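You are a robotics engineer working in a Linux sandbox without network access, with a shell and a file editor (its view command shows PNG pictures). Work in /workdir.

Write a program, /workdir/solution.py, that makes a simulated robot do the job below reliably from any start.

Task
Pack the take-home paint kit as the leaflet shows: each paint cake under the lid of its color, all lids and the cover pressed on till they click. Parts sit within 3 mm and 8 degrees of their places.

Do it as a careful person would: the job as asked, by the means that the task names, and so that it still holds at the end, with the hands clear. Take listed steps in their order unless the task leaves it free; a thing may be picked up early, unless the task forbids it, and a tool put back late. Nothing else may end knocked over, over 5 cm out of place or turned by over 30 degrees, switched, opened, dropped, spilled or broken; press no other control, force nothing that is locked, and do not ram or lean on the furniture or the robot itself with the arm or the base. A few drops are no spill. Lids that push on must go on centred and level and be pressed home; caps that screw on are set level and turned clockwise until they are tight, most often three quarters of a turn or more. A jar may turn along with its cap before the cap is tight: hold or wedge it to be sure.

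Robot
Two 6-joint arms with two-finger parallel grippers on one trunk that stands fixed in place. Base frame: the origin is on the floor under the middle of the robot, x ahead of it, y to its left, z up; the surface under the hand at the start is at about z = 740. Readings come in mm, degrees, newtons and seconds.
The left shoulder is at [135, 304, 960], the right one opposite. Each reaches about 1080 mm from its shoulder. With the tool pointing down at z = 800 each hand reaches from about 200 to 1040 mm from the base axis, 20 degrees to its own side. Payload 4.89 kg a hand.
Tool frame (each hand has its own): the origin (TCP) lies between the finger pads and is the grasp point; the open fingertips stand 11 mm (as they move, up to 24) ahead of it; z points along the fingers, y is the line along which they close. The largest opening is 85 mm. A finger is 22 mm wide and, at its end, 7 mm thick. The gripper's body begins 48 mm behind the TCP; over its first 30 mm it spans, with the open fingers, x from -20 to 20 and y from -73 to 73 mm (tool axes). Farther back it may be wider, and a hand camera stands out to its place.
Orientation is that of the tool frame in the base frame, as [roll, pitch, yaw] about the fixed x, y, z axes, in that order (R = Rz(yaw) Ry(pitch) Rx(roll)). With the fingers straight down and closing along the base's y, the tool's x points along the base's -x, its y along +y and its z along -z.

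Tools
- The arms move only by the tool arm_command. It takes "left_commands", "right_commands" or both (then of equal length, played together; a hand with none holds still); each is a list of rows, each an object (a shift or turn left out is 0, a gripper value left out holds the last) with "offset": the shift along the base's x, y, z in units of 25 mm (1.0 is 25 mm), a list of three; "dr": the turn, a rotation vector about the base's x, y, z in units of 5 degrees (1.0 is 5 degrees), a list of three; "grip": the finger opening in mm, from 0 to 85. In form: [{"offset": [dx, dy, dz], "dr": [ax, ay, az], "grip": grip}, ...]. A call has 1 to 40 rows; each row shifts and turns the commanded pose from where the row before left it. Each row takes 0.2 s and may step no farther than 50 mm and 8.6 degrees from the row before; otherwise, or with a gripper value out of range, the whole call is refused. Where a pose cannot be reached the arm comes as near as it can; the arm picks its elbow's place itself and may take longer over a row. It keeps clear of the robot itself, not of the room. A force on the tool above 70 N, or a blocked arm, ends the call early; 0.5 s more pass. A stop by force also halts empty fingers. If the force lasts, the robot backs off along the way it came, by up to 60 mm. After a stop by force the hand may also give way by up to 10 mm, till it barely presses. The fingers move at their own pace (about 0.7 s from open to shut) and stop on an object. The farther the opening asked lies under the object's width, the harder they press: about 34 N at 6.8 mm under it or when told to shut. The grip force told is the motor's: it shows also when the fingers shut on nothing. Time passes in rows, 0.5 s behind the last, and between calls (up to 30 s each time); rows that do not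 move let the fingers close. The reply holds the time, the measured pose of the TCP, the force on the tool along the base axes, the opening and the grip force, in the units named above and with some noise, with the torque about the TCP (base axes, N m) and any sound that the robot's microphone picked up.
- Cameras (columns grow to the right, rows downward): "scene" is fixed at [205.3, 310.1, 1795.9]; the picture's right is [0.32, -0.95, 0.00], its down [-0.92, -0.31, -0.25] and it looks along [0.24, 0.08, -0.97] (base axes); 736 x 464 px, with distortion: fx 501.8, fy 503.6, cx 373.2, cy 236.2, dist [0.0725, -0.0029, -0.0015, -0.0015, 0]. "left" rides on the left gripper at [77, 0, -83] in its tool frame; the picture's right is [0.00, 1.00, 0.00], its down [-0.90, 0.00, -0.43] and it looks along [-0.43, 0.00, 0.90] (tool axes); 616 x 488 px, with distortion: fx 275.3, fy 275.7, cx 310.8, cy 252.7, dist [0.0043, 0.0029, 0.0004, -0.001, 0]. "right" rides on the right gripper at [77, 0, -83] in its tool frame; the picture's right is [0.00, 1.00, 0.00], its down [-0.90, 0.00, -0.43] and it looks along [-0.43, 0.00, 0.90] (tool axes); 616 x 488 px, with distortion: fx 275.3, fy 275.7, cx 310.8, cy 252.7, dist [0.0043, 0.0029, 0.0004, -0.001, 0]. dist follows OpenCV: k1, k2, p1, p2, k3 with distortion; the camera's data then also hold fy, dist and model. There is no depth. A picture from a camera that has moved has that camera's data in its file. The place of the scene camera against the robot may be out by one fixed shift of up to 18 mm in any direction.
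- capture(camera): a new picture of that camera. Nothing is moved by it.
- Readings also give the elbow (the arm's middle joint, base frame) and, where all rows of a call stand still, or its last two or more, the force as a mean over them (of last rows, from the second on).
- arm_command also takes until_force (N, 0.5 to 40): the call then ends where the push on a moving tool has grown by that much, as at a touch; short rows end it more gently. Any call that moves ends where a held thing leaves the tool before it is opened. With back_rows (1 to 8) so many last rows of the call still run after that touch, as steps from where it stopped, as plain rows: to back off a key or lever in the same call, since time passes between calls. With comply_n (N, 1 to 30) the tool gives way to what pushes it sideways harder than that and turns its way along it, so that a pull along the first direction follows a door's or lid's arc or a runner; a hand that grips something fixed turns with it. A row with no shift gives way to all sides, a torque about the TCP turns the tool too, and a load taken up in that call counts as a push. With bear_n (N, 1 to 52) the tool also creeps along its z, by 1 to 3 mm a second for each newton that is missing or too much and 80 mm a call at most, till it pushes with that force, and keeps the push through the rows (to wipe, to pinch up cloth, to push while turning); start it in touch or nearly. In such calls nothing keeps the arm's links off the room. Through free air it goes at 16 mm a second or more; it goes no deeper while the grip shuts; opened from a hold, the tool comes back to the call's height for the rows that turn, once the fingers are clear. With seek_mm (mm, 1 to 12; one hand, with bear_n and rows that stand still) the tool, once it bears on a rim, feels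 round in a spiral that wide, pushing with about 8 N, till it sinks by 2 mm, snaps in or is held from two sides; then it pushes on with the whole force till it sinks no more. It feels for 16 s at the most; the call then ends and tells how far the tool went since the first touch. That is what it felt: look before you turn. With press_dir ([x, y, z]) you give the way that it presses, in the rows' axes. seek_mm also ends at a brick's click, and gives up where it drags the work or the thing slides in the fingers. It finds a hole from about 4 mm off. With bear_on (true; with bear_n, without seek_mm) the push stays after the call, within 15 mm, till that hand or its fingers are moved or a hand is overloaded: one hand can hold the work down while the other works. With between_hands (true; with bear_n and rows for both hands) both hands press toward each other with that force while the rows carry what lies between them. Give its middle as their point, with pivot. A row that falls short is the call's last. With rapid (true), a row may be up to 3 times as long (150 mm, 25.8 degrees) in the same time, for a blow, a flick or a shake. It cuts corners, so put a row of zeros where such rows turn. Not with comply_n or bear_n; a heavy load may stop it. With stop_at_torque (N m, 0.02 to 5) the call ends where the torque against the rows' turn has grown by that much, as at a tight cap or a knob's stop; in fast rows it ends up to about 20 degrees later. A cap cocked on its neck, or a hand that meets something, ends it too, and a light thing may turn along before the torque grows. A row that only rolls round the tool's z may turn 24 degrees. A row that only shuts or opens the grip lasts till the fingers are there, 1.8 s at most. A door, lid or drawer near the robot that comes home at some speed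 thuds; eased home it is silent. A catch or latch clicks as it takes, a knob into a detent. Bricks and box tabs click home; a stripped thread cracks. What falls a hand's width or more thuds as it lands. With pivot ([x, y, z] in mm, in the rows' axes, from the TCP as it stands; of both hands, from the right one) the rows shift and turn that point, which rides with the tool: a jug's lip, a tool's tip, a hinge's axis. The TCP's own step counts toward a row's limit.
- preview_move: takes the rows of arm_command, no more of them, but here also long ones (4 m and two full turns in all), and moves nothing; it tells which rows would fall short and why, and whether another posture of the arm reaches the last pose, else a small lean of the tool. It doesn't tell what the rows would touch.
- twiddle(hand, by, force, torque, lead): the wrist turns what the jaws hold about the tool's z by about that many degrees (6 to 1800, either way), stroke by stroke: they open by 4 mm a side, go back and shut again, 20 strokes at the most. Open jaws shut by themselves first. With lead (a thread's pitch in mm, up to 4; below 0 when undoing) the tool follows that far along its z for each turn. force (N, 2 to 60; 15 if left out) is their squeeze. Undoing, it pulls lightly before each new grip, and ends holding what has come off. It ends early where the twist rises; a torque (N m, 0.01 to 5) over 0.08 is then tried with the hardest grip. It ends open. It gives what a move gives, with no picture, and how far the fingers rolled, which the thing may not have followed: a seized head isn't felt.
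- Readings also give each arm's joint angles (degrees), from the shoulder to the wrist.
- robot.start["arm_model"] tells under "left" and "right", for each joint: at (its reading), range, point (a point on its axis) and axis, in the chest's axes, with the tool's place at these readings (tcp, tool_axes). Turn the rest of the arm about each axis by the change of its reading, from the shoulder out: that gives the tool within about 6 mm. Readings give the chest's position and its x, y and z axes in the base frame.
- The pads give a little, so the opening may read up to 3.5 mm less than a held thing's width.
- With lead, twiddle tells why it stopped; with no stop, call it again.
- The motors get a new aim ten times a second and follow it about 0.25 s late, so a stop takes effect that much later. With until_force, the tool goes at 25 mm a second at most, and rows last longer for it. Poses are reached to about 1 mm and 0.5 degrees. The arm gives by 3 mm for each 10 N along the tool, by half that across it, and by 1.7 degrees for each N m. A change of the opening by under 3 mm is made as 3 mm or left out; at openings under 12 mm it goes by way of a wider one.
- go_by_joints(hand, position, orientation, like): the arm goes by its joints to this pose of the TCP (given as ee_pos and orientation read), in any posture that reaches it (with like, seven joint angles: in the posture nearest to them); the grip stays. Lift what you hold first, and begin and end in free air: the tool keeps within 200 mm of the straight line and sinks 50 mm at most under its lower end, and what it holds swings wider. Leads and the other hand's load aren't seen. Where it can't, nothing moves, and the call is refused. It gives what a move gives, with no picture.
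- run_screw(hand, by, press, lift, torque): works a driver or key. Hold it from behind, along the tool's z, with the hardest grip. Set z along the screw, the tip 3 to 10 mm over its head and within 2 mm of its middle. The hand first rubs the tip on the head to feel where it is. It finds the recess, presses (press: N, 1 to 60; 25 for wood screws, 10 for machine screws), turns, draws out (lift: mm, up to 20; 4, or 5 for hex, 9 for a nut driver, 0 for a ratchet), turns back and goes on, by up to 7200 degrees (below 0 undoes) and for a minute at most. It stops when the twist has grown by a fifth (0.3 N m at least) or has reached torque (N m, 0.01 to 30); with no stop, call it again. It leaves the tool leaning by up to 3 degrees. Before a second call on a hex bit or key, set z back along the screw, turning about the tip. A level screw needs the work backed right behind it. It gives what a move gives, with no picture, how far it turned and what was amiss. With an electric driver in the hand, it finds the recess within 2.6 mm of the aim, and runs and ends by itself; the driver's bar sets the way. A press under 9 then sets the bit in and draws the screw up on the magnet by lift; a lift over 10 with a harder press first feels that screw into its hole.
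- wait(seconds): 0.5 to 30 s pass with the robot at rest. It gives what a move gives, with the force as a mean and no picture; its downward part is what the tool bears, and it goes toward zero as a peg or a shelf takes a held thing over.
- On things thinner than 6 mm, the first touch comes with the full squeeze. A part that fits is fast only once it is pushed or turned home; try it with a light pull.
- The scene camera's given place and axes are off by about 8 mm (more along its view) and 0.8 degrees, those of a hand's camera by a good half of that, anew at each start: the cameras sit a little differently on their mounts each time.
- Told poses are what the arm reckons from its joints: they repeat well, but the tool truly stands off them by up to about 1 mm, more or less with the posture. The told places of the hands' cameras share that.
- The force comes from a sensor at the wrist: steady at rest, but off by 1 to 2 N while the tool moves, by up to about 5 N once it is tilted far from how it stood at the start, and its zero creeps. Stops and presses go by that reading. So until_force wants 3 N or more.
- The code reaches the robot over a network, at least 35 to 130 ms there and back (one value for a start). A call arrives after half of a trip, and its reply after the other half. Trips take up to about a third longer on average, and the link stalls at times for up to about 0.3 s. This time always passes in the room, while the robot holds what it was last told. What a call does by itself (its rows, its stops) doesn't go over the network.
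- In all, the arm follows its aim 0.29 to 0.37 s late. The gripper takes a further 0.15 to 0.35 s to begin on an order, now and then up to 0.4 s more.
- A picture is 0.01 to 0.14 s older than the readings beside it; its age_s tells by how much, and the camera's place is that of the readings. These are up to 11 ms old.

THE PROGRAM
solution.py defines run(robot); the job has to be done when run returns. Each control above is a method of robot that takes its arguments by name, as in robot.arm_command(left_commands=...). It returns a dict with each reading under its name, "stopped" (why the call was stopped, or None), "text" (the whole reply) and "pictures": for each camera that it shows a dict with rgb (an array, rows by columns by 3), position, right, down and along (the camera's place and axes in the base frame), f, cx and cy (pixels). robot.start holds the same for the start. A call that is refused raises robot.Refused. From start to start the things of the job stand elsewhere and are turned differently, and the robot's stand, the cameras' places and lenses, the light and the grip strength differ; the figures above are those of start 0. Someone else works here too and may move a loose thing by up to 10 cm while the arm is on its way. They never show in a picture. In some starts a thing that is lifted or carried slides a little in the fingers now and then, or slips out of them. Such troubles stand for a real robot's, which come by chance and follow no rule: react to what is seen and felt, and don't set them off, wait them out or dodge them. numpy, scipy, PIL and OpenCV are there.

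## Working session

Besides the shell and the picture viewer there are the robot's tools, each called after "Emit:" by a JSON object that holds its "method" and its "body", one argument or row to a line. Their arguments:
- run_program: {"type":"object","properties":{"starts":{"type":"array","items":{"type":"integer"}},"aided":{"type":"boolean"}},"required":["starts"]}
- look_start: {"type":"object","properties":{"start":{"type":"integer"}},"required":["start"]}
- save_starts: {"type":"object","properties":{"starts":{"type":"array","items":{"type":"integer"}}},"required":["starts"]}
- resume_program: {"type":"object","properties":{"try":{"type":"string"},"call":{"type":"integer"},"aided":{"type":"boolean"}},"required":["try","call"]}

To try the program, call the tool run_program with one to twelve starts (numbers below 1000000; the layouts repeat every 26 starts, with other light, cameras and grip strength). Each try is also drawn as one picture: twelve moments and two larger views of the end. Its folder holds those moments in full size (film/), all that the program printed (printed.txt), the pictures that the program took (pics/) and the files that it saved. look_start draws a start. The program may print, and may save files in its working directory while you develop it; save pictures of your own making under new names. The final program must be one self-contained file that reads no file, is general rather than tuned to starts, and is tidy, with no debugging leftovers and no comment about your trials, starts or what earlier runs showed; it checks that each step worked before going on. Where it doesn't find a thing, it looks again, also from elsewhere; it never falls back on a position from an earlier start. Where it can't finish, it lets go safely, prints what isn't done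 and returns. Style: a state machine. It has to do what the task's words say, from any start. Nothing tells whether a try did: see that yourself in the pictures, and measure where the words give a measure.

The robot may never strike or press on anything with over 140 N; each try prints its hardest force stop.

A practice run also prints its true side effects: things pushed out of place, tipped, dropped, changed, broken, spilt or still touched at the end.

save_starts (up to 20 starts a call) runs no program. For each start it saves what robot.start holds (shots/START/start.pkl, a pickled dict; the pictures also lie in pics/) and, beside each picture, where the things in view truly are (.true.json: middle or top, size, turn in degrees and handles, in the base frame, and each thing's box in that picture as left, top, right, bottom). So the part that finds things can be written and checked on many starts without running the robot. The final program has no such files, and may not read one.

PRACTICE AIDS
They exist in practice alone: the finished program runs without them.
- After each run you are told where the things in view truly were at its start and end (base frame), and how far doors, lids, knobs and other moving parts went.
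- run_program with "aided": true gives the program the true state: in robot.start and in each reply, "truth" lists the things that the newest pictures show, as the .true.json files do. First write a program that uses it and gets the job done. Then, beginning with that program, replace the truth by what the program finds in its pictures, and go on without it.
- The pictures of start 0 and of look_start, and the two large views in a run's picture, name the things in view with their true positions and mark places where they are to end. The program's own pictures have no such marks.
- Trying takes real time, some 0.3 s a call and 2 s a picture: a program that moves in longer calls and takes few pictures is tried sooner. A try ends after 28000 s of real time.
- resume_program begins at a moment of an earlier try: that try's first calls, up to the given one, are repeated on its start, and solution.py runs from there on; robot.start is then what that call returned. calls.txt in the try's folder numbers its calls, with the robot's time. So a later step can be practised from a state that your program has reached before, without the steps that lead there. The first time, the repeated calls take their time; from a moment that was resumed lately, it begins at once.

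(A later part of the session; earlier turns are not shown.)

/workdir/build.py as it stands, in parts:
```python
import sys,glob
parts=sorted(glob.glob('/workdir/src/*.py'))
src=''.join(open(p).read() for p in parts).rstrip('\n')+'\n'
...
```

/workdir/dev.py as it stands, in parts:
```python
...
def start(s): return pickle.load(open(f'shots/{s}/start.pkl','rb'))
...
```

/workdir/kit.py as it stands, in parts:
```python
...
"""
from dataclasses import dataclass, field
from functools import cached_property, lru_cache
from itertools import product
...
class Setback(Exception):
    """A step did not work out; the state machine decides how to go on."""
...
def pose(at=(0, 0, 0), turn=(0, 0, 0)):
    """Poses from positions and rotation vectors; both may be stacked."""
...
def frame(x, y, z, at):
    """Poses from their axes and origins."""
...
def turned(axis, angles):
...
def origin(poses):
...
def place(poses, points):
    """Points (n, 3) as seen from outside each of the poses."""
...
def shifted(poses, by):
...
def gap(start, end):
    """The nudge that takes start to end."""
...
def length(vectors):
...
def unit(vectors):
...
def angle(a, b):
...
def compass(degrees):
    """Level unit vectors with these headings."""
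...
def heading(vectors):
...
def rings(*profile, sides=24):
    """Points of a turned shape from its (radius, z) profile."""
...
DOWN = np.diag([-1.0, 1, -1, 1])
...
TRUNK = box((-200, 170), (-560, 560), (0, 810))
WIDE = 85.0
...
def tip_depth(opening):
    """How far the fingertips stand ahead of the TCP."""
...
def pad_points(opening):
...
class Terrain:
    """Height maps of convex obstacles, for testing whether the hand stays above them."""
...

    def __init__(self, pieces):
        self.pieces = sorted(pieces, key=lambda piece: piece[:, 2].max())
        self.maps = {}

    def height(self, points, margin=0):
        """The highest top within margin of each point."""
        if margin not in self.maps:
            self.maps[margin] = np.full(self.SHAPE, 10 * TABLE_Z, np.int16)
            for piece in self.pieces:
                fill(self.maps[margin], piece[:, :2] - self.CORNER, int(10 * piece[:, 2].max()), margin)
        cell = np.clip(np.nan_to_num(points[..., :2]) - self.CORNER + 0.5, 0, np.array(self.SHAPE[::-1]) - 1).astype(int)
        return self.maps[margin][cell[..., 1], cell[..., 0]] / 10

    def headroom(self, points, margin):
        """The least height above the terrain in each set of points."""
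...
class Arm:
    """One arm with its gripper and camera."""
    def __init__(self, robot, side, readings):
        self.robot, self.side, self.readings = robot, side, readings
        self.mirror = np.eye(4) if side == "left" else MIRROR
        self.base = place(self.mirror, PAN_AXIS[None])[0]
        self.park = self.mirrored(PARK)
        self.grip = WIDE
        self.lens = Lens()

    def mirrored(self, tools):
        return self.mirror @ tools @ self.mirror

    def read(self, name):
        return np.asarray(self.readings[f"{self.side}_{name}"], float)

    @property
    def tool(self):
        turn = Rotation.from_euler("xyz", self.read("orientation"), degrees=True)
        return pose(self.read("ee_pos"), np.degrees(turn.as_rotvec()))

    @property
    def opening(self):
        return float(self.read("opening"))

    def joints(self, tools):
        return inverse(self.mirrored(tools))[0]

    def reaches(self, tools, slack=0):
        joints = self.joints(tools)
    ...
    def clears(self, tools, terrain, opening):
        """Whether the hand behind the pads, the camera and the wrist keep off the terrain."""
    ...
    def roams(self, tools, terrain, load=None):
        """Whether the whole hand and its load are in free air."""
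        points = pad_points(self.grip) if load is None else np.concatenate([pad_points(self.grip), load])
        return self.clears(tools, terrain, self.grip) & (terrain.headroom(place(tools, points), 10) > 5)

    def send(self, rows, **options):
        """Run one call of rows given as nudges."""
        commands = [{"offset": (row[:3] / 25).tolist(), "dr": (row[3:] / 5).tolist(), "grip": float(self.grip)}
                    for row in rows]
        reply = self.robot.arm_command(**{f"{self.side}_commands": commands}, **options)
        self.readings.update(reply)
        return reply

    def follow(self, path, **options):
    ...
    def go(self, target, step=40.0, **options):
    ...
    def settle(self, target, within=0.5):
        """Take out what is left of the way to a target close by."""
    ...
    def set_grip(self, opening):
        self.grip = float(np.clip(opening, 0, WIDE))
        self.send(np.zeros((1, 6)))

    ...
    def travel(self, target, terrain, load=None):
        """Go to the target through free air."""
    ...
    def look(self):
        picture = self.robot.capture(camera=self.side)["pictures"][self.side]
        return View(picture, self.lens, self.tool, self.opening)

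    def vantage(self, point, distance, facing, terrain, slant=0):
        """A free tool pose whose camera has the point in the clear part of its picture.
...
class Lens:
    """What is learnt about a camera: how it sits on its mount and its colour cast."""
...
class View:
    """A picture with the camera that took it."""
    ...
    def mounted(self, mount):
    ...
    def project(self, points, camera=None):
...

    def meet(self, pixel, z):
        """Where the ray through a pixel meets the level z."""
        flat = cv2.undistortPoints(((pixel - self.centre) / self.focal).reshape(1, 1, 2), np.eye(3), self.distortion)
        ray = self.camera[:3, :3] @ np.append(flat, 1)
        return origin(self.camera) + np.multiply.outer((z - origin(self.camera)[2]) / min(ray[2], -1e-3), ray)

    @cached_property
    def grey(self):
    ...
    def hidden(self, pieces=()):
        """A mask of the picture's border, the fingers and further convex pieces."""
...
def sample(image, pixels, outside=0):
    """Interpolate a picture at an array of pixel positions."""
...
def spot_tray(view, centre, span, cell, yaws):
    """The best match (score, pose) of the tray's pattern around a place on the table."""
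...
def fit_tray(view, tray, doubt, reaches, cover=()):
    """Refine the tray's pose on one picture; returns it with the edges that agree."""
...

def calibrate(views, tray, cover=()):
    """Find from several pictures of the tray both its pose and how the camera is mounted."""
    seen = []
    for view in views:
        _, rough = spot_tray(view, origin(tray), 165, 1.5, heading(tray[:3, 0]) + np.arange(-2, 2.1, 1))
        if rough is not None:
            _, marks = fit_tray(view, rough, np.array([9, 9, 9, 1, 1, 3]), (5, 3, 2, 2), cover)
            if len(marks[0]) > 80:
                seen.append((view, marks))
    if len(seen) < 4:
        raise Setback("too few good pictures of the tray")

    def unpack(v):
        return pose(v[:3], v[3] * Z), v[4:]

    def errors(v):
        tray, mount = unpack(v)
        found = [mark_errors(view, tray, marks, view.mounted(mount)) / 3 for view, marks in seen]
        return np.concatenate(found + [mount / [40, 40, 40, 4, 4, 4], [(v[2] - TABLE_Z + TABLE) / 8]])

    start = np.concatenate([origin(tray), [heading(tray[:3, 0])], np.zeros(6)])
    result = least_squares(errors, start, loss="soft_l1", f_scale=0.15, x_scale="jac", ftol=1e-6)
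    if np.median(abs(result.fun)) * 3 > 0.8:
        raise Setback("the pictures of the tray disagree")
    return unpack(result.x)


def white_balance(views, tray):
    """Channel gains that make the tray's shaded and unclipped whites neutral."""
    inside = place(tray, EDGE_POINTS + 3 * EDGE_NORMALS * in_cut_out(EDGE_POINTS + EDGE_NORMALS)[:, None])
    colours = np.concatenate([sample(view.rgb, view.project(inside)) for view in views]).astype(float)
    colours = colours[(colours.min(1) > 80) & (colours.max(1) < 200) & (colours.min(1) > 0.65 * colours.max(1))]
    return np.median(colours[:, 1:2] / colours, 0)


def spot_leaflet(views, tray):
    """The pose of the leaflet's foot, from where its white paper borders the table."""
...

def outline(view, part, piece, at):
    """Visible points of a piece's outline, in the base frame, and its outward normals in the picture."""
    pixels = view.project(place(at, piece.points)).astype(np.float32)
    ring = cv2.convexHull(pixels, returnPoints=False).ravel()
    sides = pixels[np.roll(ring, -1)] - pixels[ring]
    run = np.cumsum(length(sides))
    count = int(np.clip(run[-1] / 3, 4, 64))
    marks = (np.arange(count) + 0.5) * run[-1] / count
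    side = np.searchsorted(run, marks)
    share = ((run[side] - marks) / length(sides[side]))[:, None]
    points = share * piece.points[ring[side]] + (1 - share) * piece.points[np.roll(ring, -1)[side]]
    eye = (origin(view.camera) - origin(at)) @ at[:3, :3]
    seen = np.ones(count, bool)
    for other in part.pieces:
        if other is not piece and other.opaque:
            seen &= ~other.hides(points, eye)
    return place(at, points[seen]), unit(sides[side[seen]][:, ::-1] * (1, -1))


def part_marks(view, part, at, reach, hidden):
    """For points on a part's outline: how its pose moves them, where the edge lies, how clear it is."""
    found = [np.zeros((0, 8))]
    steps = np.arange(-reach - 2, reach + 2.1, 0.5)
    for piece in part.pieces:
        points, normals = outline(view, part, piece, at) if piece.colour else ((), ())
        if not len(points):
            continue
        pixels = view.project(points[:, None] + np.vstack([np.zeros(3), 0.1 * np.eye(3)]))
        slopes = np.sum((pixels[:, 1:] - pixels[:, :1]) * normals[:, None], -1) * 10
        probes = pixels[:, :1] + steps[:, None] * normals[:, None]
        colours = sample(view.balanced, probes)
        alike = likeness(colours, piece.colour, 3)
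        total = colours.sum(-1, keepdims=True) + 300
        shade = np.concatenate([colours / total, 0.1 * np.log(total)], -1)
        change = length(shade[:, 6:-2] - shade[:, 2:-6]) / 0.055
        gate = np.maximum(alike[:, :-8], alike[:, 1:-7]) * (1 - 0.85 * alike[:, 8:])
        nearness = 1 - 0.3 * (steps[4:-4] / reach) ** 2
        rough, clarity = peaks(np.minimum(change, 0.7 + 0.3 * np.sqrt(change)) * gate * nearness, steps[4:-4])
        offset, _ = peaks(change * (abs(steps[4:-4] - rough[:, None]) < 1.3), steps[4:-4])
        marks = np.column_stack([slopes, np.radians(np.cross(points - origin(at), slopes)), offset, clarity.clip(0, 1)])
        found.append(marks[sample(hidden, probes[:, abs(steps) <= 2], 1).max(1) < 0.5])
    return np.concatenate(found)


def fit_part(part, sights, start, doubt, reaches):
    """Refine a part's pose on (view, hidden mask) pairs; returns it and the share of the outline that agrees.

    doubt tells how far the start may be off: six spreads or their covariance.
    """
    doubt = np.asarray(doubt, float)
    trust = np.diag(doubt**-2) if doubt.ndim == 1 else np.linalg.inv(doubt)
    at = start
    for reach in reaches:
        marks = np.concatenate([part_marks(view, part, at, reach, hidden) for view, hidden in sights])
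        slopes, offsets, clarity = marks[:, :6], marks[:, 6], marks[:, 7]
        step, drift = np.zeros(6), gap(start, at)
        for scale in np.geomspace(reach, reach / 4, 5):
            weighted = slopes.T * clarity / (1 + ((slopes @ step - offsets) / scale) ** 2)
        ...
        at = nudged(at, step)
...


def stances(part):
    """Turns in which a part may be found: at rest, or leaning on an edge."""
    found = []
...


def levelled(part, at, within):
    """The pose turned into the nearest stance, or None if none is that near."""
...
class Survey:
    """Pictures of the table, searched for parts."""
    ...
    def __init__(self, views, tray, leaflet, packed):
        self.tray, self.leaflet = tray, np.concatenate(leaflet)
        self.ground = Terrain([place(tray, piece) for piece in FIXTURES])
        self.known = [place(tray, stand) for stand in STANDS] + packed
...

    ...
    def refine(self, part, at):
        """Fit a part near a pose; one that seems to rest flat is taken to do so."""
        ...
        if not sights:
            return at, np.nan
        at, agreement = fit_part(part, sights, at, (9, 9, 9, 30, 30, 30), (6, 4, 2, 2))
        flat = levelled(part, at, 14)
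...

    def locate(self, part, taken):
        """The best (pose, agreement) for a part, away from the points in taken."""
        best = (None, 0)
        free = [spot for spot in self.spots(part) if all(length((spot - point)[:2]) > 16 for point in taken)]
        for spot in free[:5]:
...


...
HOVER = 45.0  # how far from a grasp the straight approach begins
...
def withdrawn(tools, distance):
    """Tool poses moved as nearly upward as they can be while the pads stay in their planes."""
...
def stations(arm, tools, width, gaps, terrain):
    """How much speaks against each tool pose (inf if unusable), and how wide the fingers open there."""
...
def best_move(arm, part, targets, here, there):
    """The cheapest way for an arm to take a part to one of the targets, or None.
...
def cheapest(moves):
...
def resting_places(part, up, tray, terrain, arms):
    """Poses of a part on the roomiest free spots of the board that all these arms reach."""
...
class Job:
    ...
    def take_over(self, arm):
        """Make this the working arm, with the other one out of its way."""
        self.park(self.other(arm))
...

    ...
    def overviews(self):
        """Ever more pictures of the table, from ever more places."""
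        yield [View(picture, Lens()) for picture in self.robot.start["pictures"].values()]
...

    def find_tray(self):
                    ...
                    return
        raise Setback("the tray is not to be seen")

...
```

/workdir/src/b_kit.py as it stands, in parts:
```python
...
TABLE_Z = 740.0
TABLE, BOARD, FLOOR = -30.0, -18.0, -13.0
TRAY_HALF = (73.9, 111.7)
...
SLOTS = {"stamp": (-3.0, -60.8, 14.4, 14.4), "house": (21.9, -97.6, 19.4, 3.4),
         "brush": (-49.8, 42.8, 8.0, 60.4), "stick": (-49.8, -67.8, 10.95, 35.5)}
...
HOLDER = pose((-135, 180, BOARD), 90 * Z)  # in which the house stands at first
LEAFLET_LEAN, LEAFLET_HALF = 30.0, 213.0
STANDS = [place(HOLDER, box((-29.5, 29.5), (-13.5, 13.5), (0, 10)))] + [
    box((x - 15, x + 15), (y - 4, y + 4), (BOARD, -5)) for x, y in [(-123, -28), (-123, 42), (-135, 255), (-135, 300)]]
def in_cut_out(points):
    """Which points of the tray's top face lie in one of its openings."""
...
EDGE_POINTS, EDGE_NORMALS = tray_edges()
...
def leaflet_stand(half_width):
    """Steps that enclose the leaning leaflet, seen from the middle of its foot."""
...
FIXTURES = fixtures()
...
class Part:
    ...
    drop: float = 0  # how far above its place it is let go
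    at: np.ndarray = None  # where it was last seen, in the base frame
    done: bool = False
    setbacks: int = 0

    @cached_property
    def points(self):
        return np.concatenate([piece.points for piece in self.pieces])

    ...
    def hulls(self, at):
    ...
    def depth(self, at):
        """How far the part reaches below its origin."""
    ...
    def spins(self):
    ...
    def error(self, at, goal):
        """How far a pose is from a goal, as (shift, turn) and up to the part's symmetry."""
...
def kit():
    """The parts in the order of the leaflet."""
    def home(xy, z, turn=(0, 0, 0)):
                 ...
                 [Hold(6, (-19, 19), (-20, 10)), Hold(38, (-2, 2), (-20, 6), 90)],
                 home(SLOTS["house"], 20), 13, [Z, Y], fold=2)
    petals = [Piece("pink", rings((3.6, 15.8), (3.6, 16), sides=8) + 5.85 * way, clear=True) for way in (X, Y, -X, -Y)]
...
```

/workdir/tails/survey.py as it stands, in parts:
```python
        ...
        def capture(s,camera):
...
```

```bash
cd /workdir && cat > src/g_job.py <<'E'

# ------------------------------------------------------------- the workplace

class Workplace:
    """The arms, and what is known of the things on the table."""

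    def __init__(self, robot):
        readings = dict(robot.start)
        self.robot = robot
        self.arms = [Arm(robot, side, readings) for side in ("left", "right")]
        self.arm = self.home = self.arms[0]  # the working arm, and the one nearest to the tray
        self.tray = None
        self.leaflet = [piece + (145, 0, TABLE) for piece in leaflet_stand(320)]  # in the tray frame
        self.parts = kit()

    def other(self, arm):
        return self.arms[arm is self.arms[0]]

    def goal(self, part):
        return self.tray @ part.goal

    def placed(self, *without):
        """The parts whose place is known."""
        return [part for part in self.parts if part.at is not None and part not in without]

    def obstacles(self, arm, idle_hand, *without):
        """Convex pieces that an arm has to keep off."""
        column = rings((115, 0), (115, 1500), sides=12)
        pieces = [TRUNK] + [rings((85, 0), (85, 1050), sides=12) + a.base * (1, 1, 0) for a in self.arms]
        pieces.append(np.concatenate([column + end * (1, 1, 0) for end in (origin(idle_hand), self.other(arm).base)]))
        if self.tray is not None:
            pieces += [place(self.tray, piece) for piece in FIXTURES + self.leaflet]
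        return pieces + [hull for part in self.placed(*without) for hull in part.hulls(part.at)]

    def ground(self, arm, *without):
        """The terrain for picking up and putting down."""
        table = TABLE_Z if self.tray is None else origin(self.tray)[2] + TABLE
        return Terrain(self.obstacles(arm, self.other(arm).park, *without), table)

    def airway(self, arm, *without):
        """The terrain for travelling: it leaves room for things that are not yet seen or have been moved."""
        level = 1010 if self.tray is None else 825 if self.parts[-1].at is None else origin(self.tray)[2] + 22
        return Terrain(self.obstacles(arm, self.other(arm).tool, *without), level)

    def adopt(self, tray):
        """Go over to another estimate of the tray's pose, and take the parts along."""
        for part in self.placed():
            part.at = tray @ np.linalg.inv(self.tray) @ part.at
        self.tray = tray

    def park(self, arm):
        if length(gap(arm.tool, arm.park)) > 10:
            arm.travel(arm.park, self.airway(arm))

    def take_over(self, arm):
        """Make this the working arm, with the other one out of its way."""
        self.park(self.other(arm))
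        self.arm = arm
        if arm.tray is not None:
            self.adopt(arm.tray)

    def outward(self, point):
        return heading(point - self.arm.base)

    def views(self, stops):
        """Pictures from the working arm, for each (point, distance, facing, slant) that it can get to."""
        terrain, views = self.airway(self.arm), []
        self.arm.grip = WIDE
        for point, distance, facing, slant in stops:
            tool = self.arm.vantage(point, distance, facing, terrain, slant)
            if tool is not None:
                self.arm.travel(tool, terrain)
                views.append(self.arm.look())
        return views

    def overviews(self):
        """Ever more pictures of the table, from ever more places."""
        yield [View(picture, Lens()) for picture in self.robot.start["pictures"].values()]
        for arm in self.arms:
            self.park(arm)
        yield [View(self.robot.capture(camera="scene")["pictures"]["scene"], Lens())]
        for arm, (x, y) in product(self.arms, [(520, 500), (750, 100), (750, 500), (500, 100)]):
            self.take_over(arm)
            point = place(arm.mirror, np.array([[x, y, TABLE_Z]]))[0]
            yield self.views([(point, 420, self.outward(point), 0)])

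    def tray_views(self):
        centre = origin(self.tray)
        facing = self.outward(centre)
        stops = [(-80, 250, 0, 0), (0, 190, -80, 0), (0, 220, -150, 0), (0, 160, 0, 0), (0, 220, 0, 25),
                 (0, 190, 80, 0), (0, 220, 150, 0), (80, 250, 0, 0)]
        return self.views([(centre + aside * compass(facing + 90), distance, facing + swing, slant)
                           for aside, distance, swing, slant in stops])

    def table_views(self, x, distance):
        """Pictures along the board and back, on a line at x in the tray frame."""
        points = place(self.tray, np.array([[x, y, BOARD] for y in (-330, -110, 110, 330)]))
        along = heading(self.tray[:3, 1])
        return self.views([(point, distance, along, 0) for point in points]
                          + [(point, distance, along + 180, 0) for point in points[::-1]])

    def close_views(self, part):
        """Pictures of a part from three sides, two of which face along its axis."""
        axis = part.at[:3, 2] if abs(part.at[2, 2]) < 0.97 else part.at[:3, 1]
        centre = origin(part.at)
        across = min(heading(axis) + np.array([-90, 90]), key=lambda way: angle(compass(way), centre - self.arm.base))
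        return self.views([(centre, 165, across + swing, 25) for swing in (-90, 0, 90)])

    def survey(self, views):
        return Survey(views, self.tray, [place(self.tray, piece) for piece in self.leaflet],
                      [hull for part in self.parts if part.done for hull in part.hulls(part.at)])

    def sight(self, view, part, at):
        """A picture with a mask of the things that hide a part or look like it."""
        eye = origin(view.camera)
        others = [other for other in self.placed(part, self.parts[-1]) if other.colour == part.colour
                  or length(origin(other.at) - eye) < length(origin(at) - eye) - 5]
        stands = [place(self.tray, stand) for stand in STANDS]
        return view, view.hidden(stands + [hull for other in others for hull in other.hulls(other.at)])

    def buried(self, part):
        """Whether another loose part lies on this one."""
        higher = [hull for other in self.placed(part) if not other.done and other.at[2, 3] > part.at[2, 3] + 3
                  for hull in other.hulls(other.at)]
        return Terrain(higher, 0).height(place(part.at, 0.7 * part.shell)).max() > 0

    def direct_move(self, part, arm):
        """A move straight to the part's place in the tray, or None."""
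        beneath = [other for other in self.parts if other.done and part.click and other.colour == part.colour]
        targets = shifted(self.goal(part), part.drop * Z) @ part.spins()
        move = best_move(arm, part, targets, self.ground(arm, part, *beneath), self.ground(arm, part, *beneath))
        return move and replace(move, final=True)

    def side_move(self, part, arm):
        """A move to a free spot of the board, the right way up if that can be done, or None."""
        terrain = self.ground(arm, part)
        for up in part.stances[:2]:
            move = best_move(arm, part, resting_places(part, up, self.tray, terrain, {arm, self.home}), terrain, terrain)
            if move:
                return move
        return None

    def next_move(self, part):
        """The best move for a part or, if there is none, for a neighbour that is in the way."""
        moves = []
        options = [(self.direct_move, 0), (self.side_move, 8)] * (not self.buried(part))
        for (plan, detour), arm in product(options, (self.arm, self.other(self.arm))):
            extra = detour + (arm is not self.arm) * (2 if arm.lens.calibrated else 5)
            if not moves or cheapest(moves).cost > extra + 5:
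                move = plan(part, arm)
                moves += [replace(move, cost=move.cost + extra)] if move else []
        if moves:
            return cheapest(moves)
        apart = {other: length(place(other.at, other.shell)[:, None] - place(part.at, part.shell)).min()
                 for other in self.placed(part) if not other.done}
        for other, arm in product(sorted(apart, key=apart.get), (self.arm, self.other(self.arm))):
            move = apart[other] < 60 and not self.buried(other) and self.side_move(other, arm)
            if move:
                return move
        raise Setback("there is no way to take hold of it")
E
cat > src/h_states.py <<'E'

# ---------------------------------------------------------- the state machine

State = Enum("State", "FIND_TRAY CALIBRATE SURVEY CHOOSE FIND PLAN AIM GRASP CARRY ALIGN INSERT "
                      "RELEASE VERIFY PRESS INSPECT RECOVER PUT_BACK DONE")

MOST_SETBACKS = 8  # for each part
SEEN = 0.4  # the least share of a part's outline that has to agree with a picture
SURE = 0.62


class Job(Workplace):
    """Each state is a method that does one step, checks it and names the next state."""

    def __init__(self, robot):
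        super().__init__(robot)
        self.part = self.parts[0]
        self.move = None
        self.held = None  # the pose of the held part in the tool frame
        self.insertions = 0
        self.inspected = False

    def run(self):
        state, trouble = State.FIND_TRAY, None
        while state is not State.DONE:
            try:
                state = getattr(self, state.name.lower())()
            except (Setback, self.robot.Refused) as setback:
                trouble = setback
                self.part.setbacks += 1
                state = State.RECOVER if self.part.setbacks <= MOST_SETBACKS else State.DONE
        self.finish(trouble)

    def find_tray(self):
        for views in filter(None, self.overviews()):
            matches = [spot_tray(view, np.array([650, 150]), 720, 4, np.arange(0, 360, 6)) for view in views]
            score, rough = max(matches, key=lambda match: match[0])
            if score < 0.7:
                continue
            self.home = min(self.arms, key=lambda arm: length(origin(rough) - arm.base))
            self.take_over(self.home)
            for view in self.views([(origin(rough), 380, self.outward(origin(rough)), 0)]):
                yaws = heading(rough[:3, 0]) + np.add.outer((0, 180), np.arange(-8, 9, 2)).ravel()
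                score, tray = spot_tray(view, origin(rough), 220, 2, yaws)
                if score > 0.6:
                    tray, marks = fit_tray(view, tray, np.array([9, 9, 9, 1, 1, 3]), (4, 3, 2))
                    if len(marks[0]) > 0.55 * len(EDGE_POINTS):
                        self.tray = pose(np.append(origin(tray)[:2], TABLE_Z - TABLE), heading(tray[:3, 0]) * Z)
                        return State.CALIBRATE
        raise Setback("the tray is not to be seen")

    def calibrate(self):
        arm, views = self.arm, self.tray_views()
        packed = [hull for part in self.parts if part.done for hull in part.hulls(part.at)]
        arm.tray, mount = fit_mount(views, self.tray, packed)
        arm.lens = Lens(mount, white_balance(views, arm.tray, mount), calibrated=True)
        self.adopt(arm.tray)
        return State.FIND if self.placed() else State.SURVEY

    def survey_table(self):
        self.take_over(self.home)
        loose, views = [part for part in self.parts if not part.done], []
        for x, distance in [(-30, 310), (-150, 260), (90, 260), (-30, 430)]:
            views += self.table_views(x, distance)
            foot = np.linalg.inv(self.tray) @ spot_leaflet(views, self.tray)
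            self.leaflet = [place(foot, piece) for piece in leaflet_stand(LEAFLET_HALF)]
            survey = self.survey(views)
            for part in loose:
                part.at = None
            for part in loose:
                if part.stand is not None:
                    at, agreement = self.tray @ part.stand, SEEN
                else:
                    at, agreement = survey.locate(part, self.placed())
                part.at = at if agreement >= SEEN else None
                part.sure = agreement > SURE and at[2, 2] > 0.999
            if len(self.placed()) == len(self.parts):
                break
        if self.part.at is None:
            raise Setback("it is not to be seen")
        return State.CHOOSE

    def choose(self):
        left = [part for part in self.parts if not part.done]
        if not left:
            return State.DONE
        self.part = left[0]
        return State.INSPECT if len(left) == 1 and not self.inspected else State.FIND

    def find(self):
        """Look closely at a part unless it is known to stand upright on level ground."""
        part = self.part
        if part.at is None:
            return State.SURVEY
        if part.sure:
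            return State.PLAN
        self.take_over(min((arm for arm in self.arms if arm.lens.calibrated),
                           key=lambda arm: max(900, length(origin(part.at) - arm.base)) + (arm is not self.arm)))
        for _ in range(3):
            views = self.close_views(part)
            survey = self.survey(views)
            at, agreement = max(survey.refine(part, part.at), survey.locate(part, self.placed(part)),
                                key=lambda fit: fit[1])
            if agreement < SEEN:
                break
            near = length(origin(at) - origin(part.at)) < 20 and (at[2, 2] > 0.97 or angle(at[:3, 2], part.at[:3, 2]) % 155 < 25)
            part.at = at
            if near:
                part.at, part.sure = right_way_round(part, at, views), True
                return State.PLAN
        part.at = part.stand = None
        raise Setback("it is no longer where it was")

    def plan(self):
        move = self.next_move(self.part)
        if move.arm is not self.arm:
            self.take_over(move.arm)
            return State.PLAN if self.arm.lens.calibrated else State.CALIBRATE
        self.part, self.move = move.part, move
        return State.AIM if self.part.sure else State.FIND

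    def hover(self, tool, terrain, load=None, asides=(0,)):
        """Travel to the lowest free pose over a tool pose, if possible with a step aside for a better view."""
        for rise, aside in product(HOVER + np.array([0, 15, 35, 60]), asides):
            above = withdrawn(tool, rise)
            poses = np.array([above, shifted(above, -aside * unit(tool[:3, 0] * (1, 1, 0)))])
            if (self.arm.reaches(poses, 2) & self.arm.roams(poses, terrain, load)).all():
                return self.arm.travel(poses[1], terrain, load)
        raise Setback("there is no room above it")

    def aim(self):
        """Look at the part once more from right above it."""
        part, move = self.part, self.move
        self.arm.grip = move.opening
        self.hover(move.source @ move.grasp, self.airway(self.arm))
        sight = self.sight(self.arm.look(), part, move.source)
        doubt = (2, 2, 0.05, 0.05, 0.05, 3) if levelled(part, part.at, 0.5) is not None else (1, 1, 0.5, 1, 1, 1)
        at, agreement = fit_part(part, [sight], move.source, doubt, (6, 3, 2, 2))
        if part.stand is None and (agreement < SEEN or length(origin(at) - origin(move.source)) > 4):
            raise Setback("it is not where it was")
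        part.at = move.source = at
        return State.GRASP

    def grasp(self):
        part, move, arm = self.part, self.move, self.arm
        tool = move.source @ move.grasp
        arm.go(withdrawn(tool, 28))
        arm.settle(withdrawn(tool, 28))
        stopped = arm.go(tool, 5, until_force=5)["stopped"]
        if length(origin(tool) - origin(arm.tool)) > 3.5:
            raise Setback("the fingers met something")
        if stopped:
            arm.go(withdrawn(arm.tool, 1))
        held = np.linalg.inv(arm.tool) @ move.source
        arm.set_grip(0)
        if abs(arm.opening - move.width + 0.5) > 2.2:
            raise Setback("the fingers did not close on it")
        self.held, self.insertions, part.stand = held, 0, None
        arm.clicked = False
        arm.go(withdrawn(arm.tool, HOVER), 20)
        return State.CARRY

    def carry(self):
        self.check_hold()
        load = place(self.held, self.part.shell)
        self.hover(self.move.target @ np.linalg.inv(self.held), self.airway(self.arm, self.part), load, (35, 0))
        self.check_hold()
        return State.ALIGN

    def holding(self):
        return self.held is not None and self.arm.opening > 0.5 * self.move.width

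    def check_hold(self):
        if not self.holding():
            raise Setback("it slipped out of the fingers")

    def align(self):
        """Measure in one picture both how the part sits in the hand and where its place is."""
        part, move, view = self.part, self.move, self.arm.look()
        axes = np.kron(np.eye(2), view.tool[:3, :3])
        firm, slid = (axes @ np.diag(np.square(doubt)) @ axes.T
                      for doubt in ((0.6, 1.5, 0.4, 1, 1.5, 1), (5, 1.5, 5, 1, 12, 1)))
        expected = view.tool @ self.held
        at, agreement = fit_either(part, [self.sight(view, part, expected)], expected, firm, slid)
        if agreement > SEEN:
            self.held = np.linalg.inv(view.tool) @ at
        elif move.final:
            raise Setback("it has shifted in the fingers")
        if move.final:
            hiding = [other for other in self.placed(part) if other is not self.parts[-1]]
            cover = part.hulls(at)[:1 if part is self.parts[-1] else None]
            cover += [hull for other in hiding for hull in other.hulls(other.at)]
            tray, marks = fit_tray(view, self.tray, np.array([1.5, 1.5, 0.7, 0.2, 0.2, 0.4]), (4, 2, 2), cover)
            seats = shifted(tray @ part.goal, part.drop * Z) @ part.spins()
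            move.target = seats[length(gap(move.target, seats)[:, 3:]).argmin()]
        return State.INSERT

    def insert(self):
        """Lower the part until it touches, and check by the depth that it went in."""
        part, move, arm = self.part, self.move, self.arm
        seat = move.target @ np.linalg.inv(self.held)
        mouth = shifted(seat, (5 + part.entry * move.final) * Z)
        arm.go(shifted(seat, (arm.tool[2, 3] - seat[2, 3]) * Z))
        if not arm.go(mouth, 5, until_force=6)["stopped"]:
            arm.settle(mouth, 0.35)
            arm.go(shifted(seat, -4 * Z * (not (move.final and part.drop))), 2, until_force=5)
        self.insertions += 1
        if move.final and arm.tool[2, 3] > seat[2, 3] + 3.5 and self.insertions > 1:
            arm.send(np.zeros((3, 6)), bear_n=10, seek_mm=3, press_dir=[0, 0, -1])
        self.check_hold()
        if arm.tool[2, 3] < seat[2, 3] + (3.5 if move.final else 15):
            return State.RELEASE
        arm.go(shifted(arm.tool, HOVER * Z), 20)
        if self.insertions > 3:
            raise Setback("it does not go in")
        return State.CARRY

    def release(self):
        part, move, arm = self.part, self.move, self.arm
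        arm.set_grip(move.release)
        part.at, part.sure, self.held = shifted(move.target, -part.drop * move.final * Z), False, None
        arm.go(withdrawn(arm.tool, HOVER), 15)
        if move.final:
            return State.VERIFY
        part.setbacks += 1
        if part.setbacks > MOST_SETBACKS:
            raise Setback("it cannot be brought to its place")
        return State.CHOOSE

    def in_place(self, part, views):
        """Whether pictures show a part in its place; if not, note where it seems to be."""
        sights = [self.sight(view, part, part.at) for view in views]
        at, agreement = fit_either(part, sights, part.at, (0.7, 0.7, 0.6, 1.5, 1.5, 1.5), (4, 4, 4, 12, 12, 12), self.tray)
        shift, turn = part.error(at, self.goal(part))
        if agreement > 0.3 and shift < 3 and turn < 8:
            return True
        part.at, part.sure = at, False
        return False

    def verify(self):
        part = self.part
        if not self.in_place(part, [self.arm.look()]):
            part.at = self.goal(part)
            if not self.in_place(part, self.close_views(part)):
                raise Setback("it does not sit right")
        if part.click and not self.arm.clicked:
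            return State.PRESS
        part.done = True
        return State.CHOOSE

    def press(self):
        """Press a lid or the cover home with the shut fingertips."""
        part, arm = self.part, self.arm
        leans = np.arange(-45, 46, 7.5)
        tips = turned(Y, leans) @ DOWN @ pose(np.outer(np.sign(leans), 11 * X) - tip_depth(0) * Z)
        tools = (part.at @ pose(part.points[:, 2].max() * Z) @ turned(Z, np.arange(0, 360, 15)))[:, None] @ tips
        costs, _ = stations(arm, tools, 0, (2,), self.ground(arm, part))
        costs += length(gap(arm.tool, tools)[..., 3:]) / 60
        if np.isinf(costs).all():
            raise Setback("the fingers cannot get at it")
        tool = tools.reshape(-1, 4, 4)[costs.argmin()]
        arm.grip = 0.0
        self.hover(tool, self.airway(arm))
        arm.go(shifted(tool, 8 * Z))
        arm.go(shifted(tool, -4 * Z), 2, until_force=4)
        for share in (0.7, 1):
            if not arm.clicked:
                arm.send(np.zeros((3, 6)), bear_n=share * part.click, press_dir=[0, 0, -1])
        arm.go(shifted(tool, HOVER * Z))
        if not arm.clicked:
            raise Setback("it did not click")
        part.done = True
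        return State.CHOOSE

    def inspect(self):
        """Before the cover goes on, see that all else is still in its place."""
        self.take_over(self.home)
        centre = origin(self.tray)
        views = self.views([(centre, 200, self.outward(centre) + swing, 0) for swing in (-70, 0, 70)])
        for part in self.parts[:-1]:
            lidded = any(other.click and other.done and other.colour == part.colour for other in self.parts[:-1])
            if (part.click or not lidded) and not self.in_place(part, views):
                part.done = False
                part.setbacks += 1
        self.inspected = all(part.done for part in self.parts[:-1])
        return State.CHOOSE

    def recover(self):
        """Get the hand clear after a setback, and go on from what it holds."""
        part, arm = self.part, self.arm
        arm.send(np.zeros((3, 6)))
        if self.held is not None and not self.holding():
            part.at, self.held = arm.tool @ self.held, None
            part.at[2, 3] = self.ground(arm, part).height(origin(part.at)) + part.depth(part.at)
        if self.held is None and arm.grip == 0 and arm.opening > 2:
            arm.set_grip(arm.opening + 8)
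        if arm.tool[2, 3] < TABLE_Z + 90:
            arm.go(withdrawn(arm.tool, HOVER), 15)
        part.sure = False
        if self.held is not None:
            return State.PUT_BACK
        if self.tray is None or not self.home.lens.calibrated:
            self.tray = None
            return State.FIND_TRAY
        return State.FIND

    def put_back(self):
        """Aim the held part at a free spot, or else at where it came from."""
        part, move, arm = self.part, self.move, self.arm
        terrain = self.ground(arm, part)
        move.target, move.final, self.insertions = move.source, False, 0
        for up in part.stances[:2]:
            targets = resting_places(part, up, self.tray, terrain, [arm])
            costs, releases = stations(arm, targets @ np.linalg.inv(self.held), move.width, (9, 4.5), terrain)
            if np.isfinite(costs).any():
                move.target, move.release = targets[costs.argmin()], releases[costs.argmin()]
                break
        return State.CARRY

    def finish(self, trouble):
        """Let go of what is held, clear the hands and tell what is not done."""
        arm = self.arm
        with suppress(Setback, self.robot.Refused):
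            if self.holding():
                arm.go(shifted(arm.tool, (TABLE_Z - arm.tool[2, 3]) * Z), 4, until_force=4)
            if arm.grip == 0:
                arm.set_grip(arm.opening + 8)
            if arm.tool[2, 3] < TABLE_Z + 90:
                arm.go(withdrawn(arm.tool, HOVER), 15)
            self.park(arm)
        left = [part.name for part in self.parts if not part.done]
        if left:
            print(f"Stopped at the {self.part.name}: {trouble}. Not done: {', '.join(left)}.")
        else:
            print("The paint kit is packed.")


def run(robot):
    Job(robot).run()
E
python - <<'E'
def sub(p,*pairs):
    p='/workdir/src/'+p; s=open(p).read()
    for a,b in pairs:
        assert s.count(a)==1,(p,a,s.count(a))
        s=s.replace(a,b)
    open(p,'w').write(s)
sub('a_base.py',("from dataclasses import dataclass, field\n","from contextlib import suppress\nfrom dataclasses import dataclass, field, replace\nfrom enum import Enum\n"))
sub('b_kit.py',("    at: np.ndarray = None  # where it was last seen, in the base frame\n","    stand: np.ndarray = None  # where to look for it first, in the tray frame\n    at: np.ndarray = None  # where it was last seen, in the base frame\n    sure: bool = False  # whether that is good enough to plan on\n"),
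("    @cached_property\n    def points(self):","    @property\n    def colour(self):\n        return self.pieces[0].colour\n\n    @cached_property\n    def points(self):"),
('home(SLOTS["house"], 20), 13, [Z, Y], fold=2)','home(SLOTS["house"], 20), 13, [Z, Y], fold=2, stand=HOLDER @ pose(20 * Z))'))
sub('c_arm.py',("    def __init__(self, pieces):\n        self.pieces = sorted(pieces, key=lambda piece: piece[:, 2].max())\n        self.maps = {}","    def __init__(self, pieces, level):\n        self.pieces = sorted((p for p in pieces if p[:, 2].max() > level), key=lambda piece: piece[:, 2].max())\n        self.level, self.maps = level, {}"),
("np.full(self.SHAPE, 10 * TABLE_Z, np.int16)","np.full(self.SHAPE, int(10 * self.level), np.int16)"),
("        self.lens = Lens()\n","        self.lens = Lens()\n        self.tray = None  # as this arm's camera sees it\n        self.clicked = False\n"),
("        points = pad_points(self.grip) if load is None else np.concatenate([pad_points(self.grip), load])\n        return self.clears(tools, terrain, self.grip) & (terrain.headroom(place(tools, points), 10) > 5)",
"        openings = (self.grip, round(self.opening))\n        points = np.concatenate([pad_points(opening) for opening in openings] + [load] * (load is not None))\n        return self.clears(tools, terrain, max(openings)) & (terrain.headroom(place(tools, points), 10) > 5)"),
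("        self.readings.update(reply)\n","        self.readings.update(reply)\n        self.clicked |= \"snap\" in str(reply.get(\"heard\"))\n"),
("        self.grip = float(np.clip(opening, 0, WIDE))\n","        self.grip = float(np.clip(round(opening, 1), 0, WIDE))\n"))
sub('d_view.py',("def calibrate(views, tray, cover=()):","def fit_mount(views, tray, cover):"),
("def white_balance(views, tray):","def white_balance(views, tray, mount):"),
("sample(view.rgb, view.project(inside)) for view in views]).astype(float)\n","sample(view.rgb, view.project(inside, view.mounted(mount))) for view in views])\n    colours = colours.astype(float)\n"),
('''    def meet(self, pixel, z):
        """Where the ray through a pixel meets the level z."""
        flat = cv2.undistortPoints(((pixel - self.centre) / self.focal).reshape(1, 1, 2), np.eye(3), self.distortion)
        ray = self.camera[:3, :3] @ np.append(flat, 1)
        return origin(self.camera) + np.multiply.outer((z - origin(self.camera)[2]) / min(ray[2], -1e-3), ray)

''',''))
sub('e_fit.py',("def outline(view, part, piece, at):","def outline(view, part, piece, at, tray):"),
("""    return place(at, points[seen]), unit(""","""    points = place(at, points)
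    if tray is not None:
        sunk, eye = (place(np.linalg.inv(tray), p) for p in (points, origin(view.camera)[None]))
        crossing = sunk + (eye - sunk) * sunk[:, 2:] / (sunk[:, 2:] - eye[:, 2:])
        seen &= (sunk[:, 2] > 1) | in_cut_out(crossing) | (abs(crossing[:, :2]) > TRAY_HALF).any(1)
    return points[seen], unit("""),
("def part_marks(view, part, at, reach, hidden):","def part_marks(view, part, at, reach, hidden, tray):"),
("outline(view, part, piece, at) if","outline(view, part, piece, at, tray) if"),
("def fit_part(part, sights, start, doubt, reaches):","def fit_part(part, sights, start, doubt, reaches, tray=None):"),
("    doubt tells how far the start may be off: six spreads or their covariance.\n","    doubt tells how far the start may be off: six spreads or their covariance.\n    With tray, what is sunk in it does not count.\n"),
("part_marks(view, part, at, reach, hidden) for","part_marks(view, part, at, reach, hidden, tray) for"),
("def stances(part):",'''def fit_either(part, sights, start, firm, loose, tray=None):
    """Fit a part that is expected at start, unless a fit that lets it stray agrees clearly better."""
    near = fit_part(part, sights, start, firm, (4, 2, 2), tray)
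    far = fit_part(part, sights, start, loose, (14, 9, 5, 3, 2, 2), tray)
    return far if far[1] > near[1] + 0.07 else near


def right_way_round(part, at, views):
    if part.hollow and at[2, 2] < -0.5:
        return at @ turned(X, 180)
    return at


def stances(part):'''),
("self.ground = Terrain([place(tray, piece) for piece in FIXTURES])","self.ground = Terrain([place(tray, piece) for piece in FIXTURES], tray[2, 3] + TABLE)"),
("            return at, np.nan\n","            return at, 0\n"),
('''    def locate(self, part, taken):
        """The best (pose, agreement) for a part, away from the points in taken."""
        best = (None, 0)
''','''    def locate(self, part, others):
        """The best (pose, agreement) for a part, away from others of its colour."""
        best = (None, 0)
        taken = [origin(other.at) for other in others if other.colour == part.colour]
'''))
sub('h_states.py',("FIND_TRAY CALIBRATE SURVEY CHOOSE","FIND_TRAY CALIBRATE SURVEY CHOOSE"),("def survey_table(self)","def survey(self)"),
("survey = self.survey(views)\n            for part in loose:","survey = self.search(views)\n            for part in loose:"),("survey = self.survey(views)\n            at,","survey = self.search(views)\n            at,"))
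sub('g_job.py',("def survey(self, views)","def search(self, views)"))
E
cat > sub.py <<'E'
def sub(p,*pairs):
    p='/workdir/src/'+p; s=open(p).read()
    for a,b in pairs:
        assert s.count(a)==1,(p,a,s.count(a))
        s=s.replace(a,b)
    open(p,'w').write(s)
E
python build.py
cat > p1.py <<'E'
from kit import *
import pickle,sys,time,dev
np.set_printoptions(suppress=True,linewidth=200,precision=1)
F=pickle.load(open('found.pkl','rb'))
class Fake:
    Refused=KeyError
    def __init__(s): s.start=dev.start(0)
def describe(m):
    a,b=m.source@m.grasp,m.target@m.grasp
    return '%s%s %.1f w%d tilt %d/%d inc %d open %d/%d el %d/%d'%(m.arm.side[0],'' if m.final else ' SIDE',m.cost,m.width,angle(a[:3,2],-Z),angle(b[:3,2],-Z),abs(angle(a[:3,1],Z)-90),m.opening-m.width,m.release-m.width,m.arm.joints(a)[2],m.arm.joints(b)[2])
for s in map(int,sys.argv[1:]):
    J=Job(Fake()); J.tray=F[s,'tray']; J.arm.lens.calibrated=True
    J.leaflet=[place(np.linalg.inv(J.tray)@F[s,'foot'],p) for p in leaflet_stand(LEAFLET_HALF)]
    for p in J.parts:
        p.at=F.get((s,p.name)); p.at=right_way_round(p,p.at,[])
    o=[];t0=time.time();tm=0
    for p in J.parts:
        for k in range(3):
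            t=time.time()
            try: m=J.next_move(p)
            except Setback as e: o.append(p.name+' FAIL'); break
            tm=max(tm,time.time()-t)
            if m.cost>6.5 or not m.final or len(sys.argv)==2: o.append('%s(%d,%d) %s'%(m.part.name,angle(m.part.at[:3,2],Z),length(origin(m.part.at)-J.home.base),describe(m)))
            m.part.at=m.target
            if m.final: break
        p.at=J.goal(p); p.done=True
    print(s,'time',round(time.time()-t0),round(tm,1))
    for i in range(0,len(o),2): print('   ',' | '.join('%-75s'%x for x in o[i:i+2]))
E
python p1.py 0
```

```text
0 time 13 1.3
    yellow cake(0,560) l 4.0 w32 tilt 0/0 inc 0 open 18/9 el 119/123            | orange cake(29,419) l 4.9 w32 tilt 14/14 inc 0 open 18/9 el 152/114        
    red cake(0,625) l 4.0 w32 tilt 0/0 inc 0 open 18/9 el 107/120               | purple cake(0,506) l 4.0 w32 tilt 0/0 inc 0 open 18/9 el 128/131           
    blue cake(0,500) l 4.0 w32 tilt 0/0 inc 0 open 18/9 el 129/130              | green cake(90,681) l SIDE 11.1 w32 tilt 0/0 inc 0 open 18/9 el 97/123      
    green cake(89,535) l 9.4 w32 tilt 44/45 inc 0 open 18/9 el 84/148           | purple lid(26,673) l 5.2 w37 tilt 3/22 inc 0 open 18/9 el 96/117           
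    blue lid(0,577) l 6.1 w37 tilt 0/0 inc 0 open 18/9 el 116/129               | green lid(0,427) l 5.6 w37 tilt 0/0 inc 0 open 18/9 el 144/127             
    yellow lid(0,596) l 5.4 w37 tilt 0/0 inc 0 open 18/9 el 113/123             | orange lid(0,370) l 6.1 w37 tilt 0/0 inc 0 open 18/9 el 153/121            
    red lid(28,487) l 5.0 w37 tilt 6/22 inc 0 open 18/9 el 132/133              | house(0,444) l 3.2 w6 tilt 0/0 inc 0 open 18/9 el 138/128                  
    stamp(97,355) l SIDE 11.3 w28 tilt 7/15 inc 0 open 18/9 el 151/103          | stamp(89,580) l 7.2 w28 tilt 44/45 inc 0 open 18/9 el 140/123              
    dauber(0,526) l 3.8 w14 tilt 0/0 inc 0 open 18/9 el 124/124                 | stick(89,514) l SIDE 12.2 w21 tilt 0/0 inc 0 open 18/9 el 124/108          
    stick(89,603) l SIDE 11.3 w21 tilt 0/0 inc 0 open 18/9 el 111/111           | stick(89,603) l SIDE 11.3 w21 tilt 0/0 inc 0 open 18/9 el 111/111          
    brush(89,351) l SIDE 12.0 w15 tilt 0/0 inc 0 open 18/9 el 155/107           | brush(89,621) l 8.7 w15 tilt 0/0 inc 0 open 18/4 el 108/137                
    cover(0,642) l 3.3 w14 tilt 0/0 inc 0 open 18/9 el 100/129                 
```

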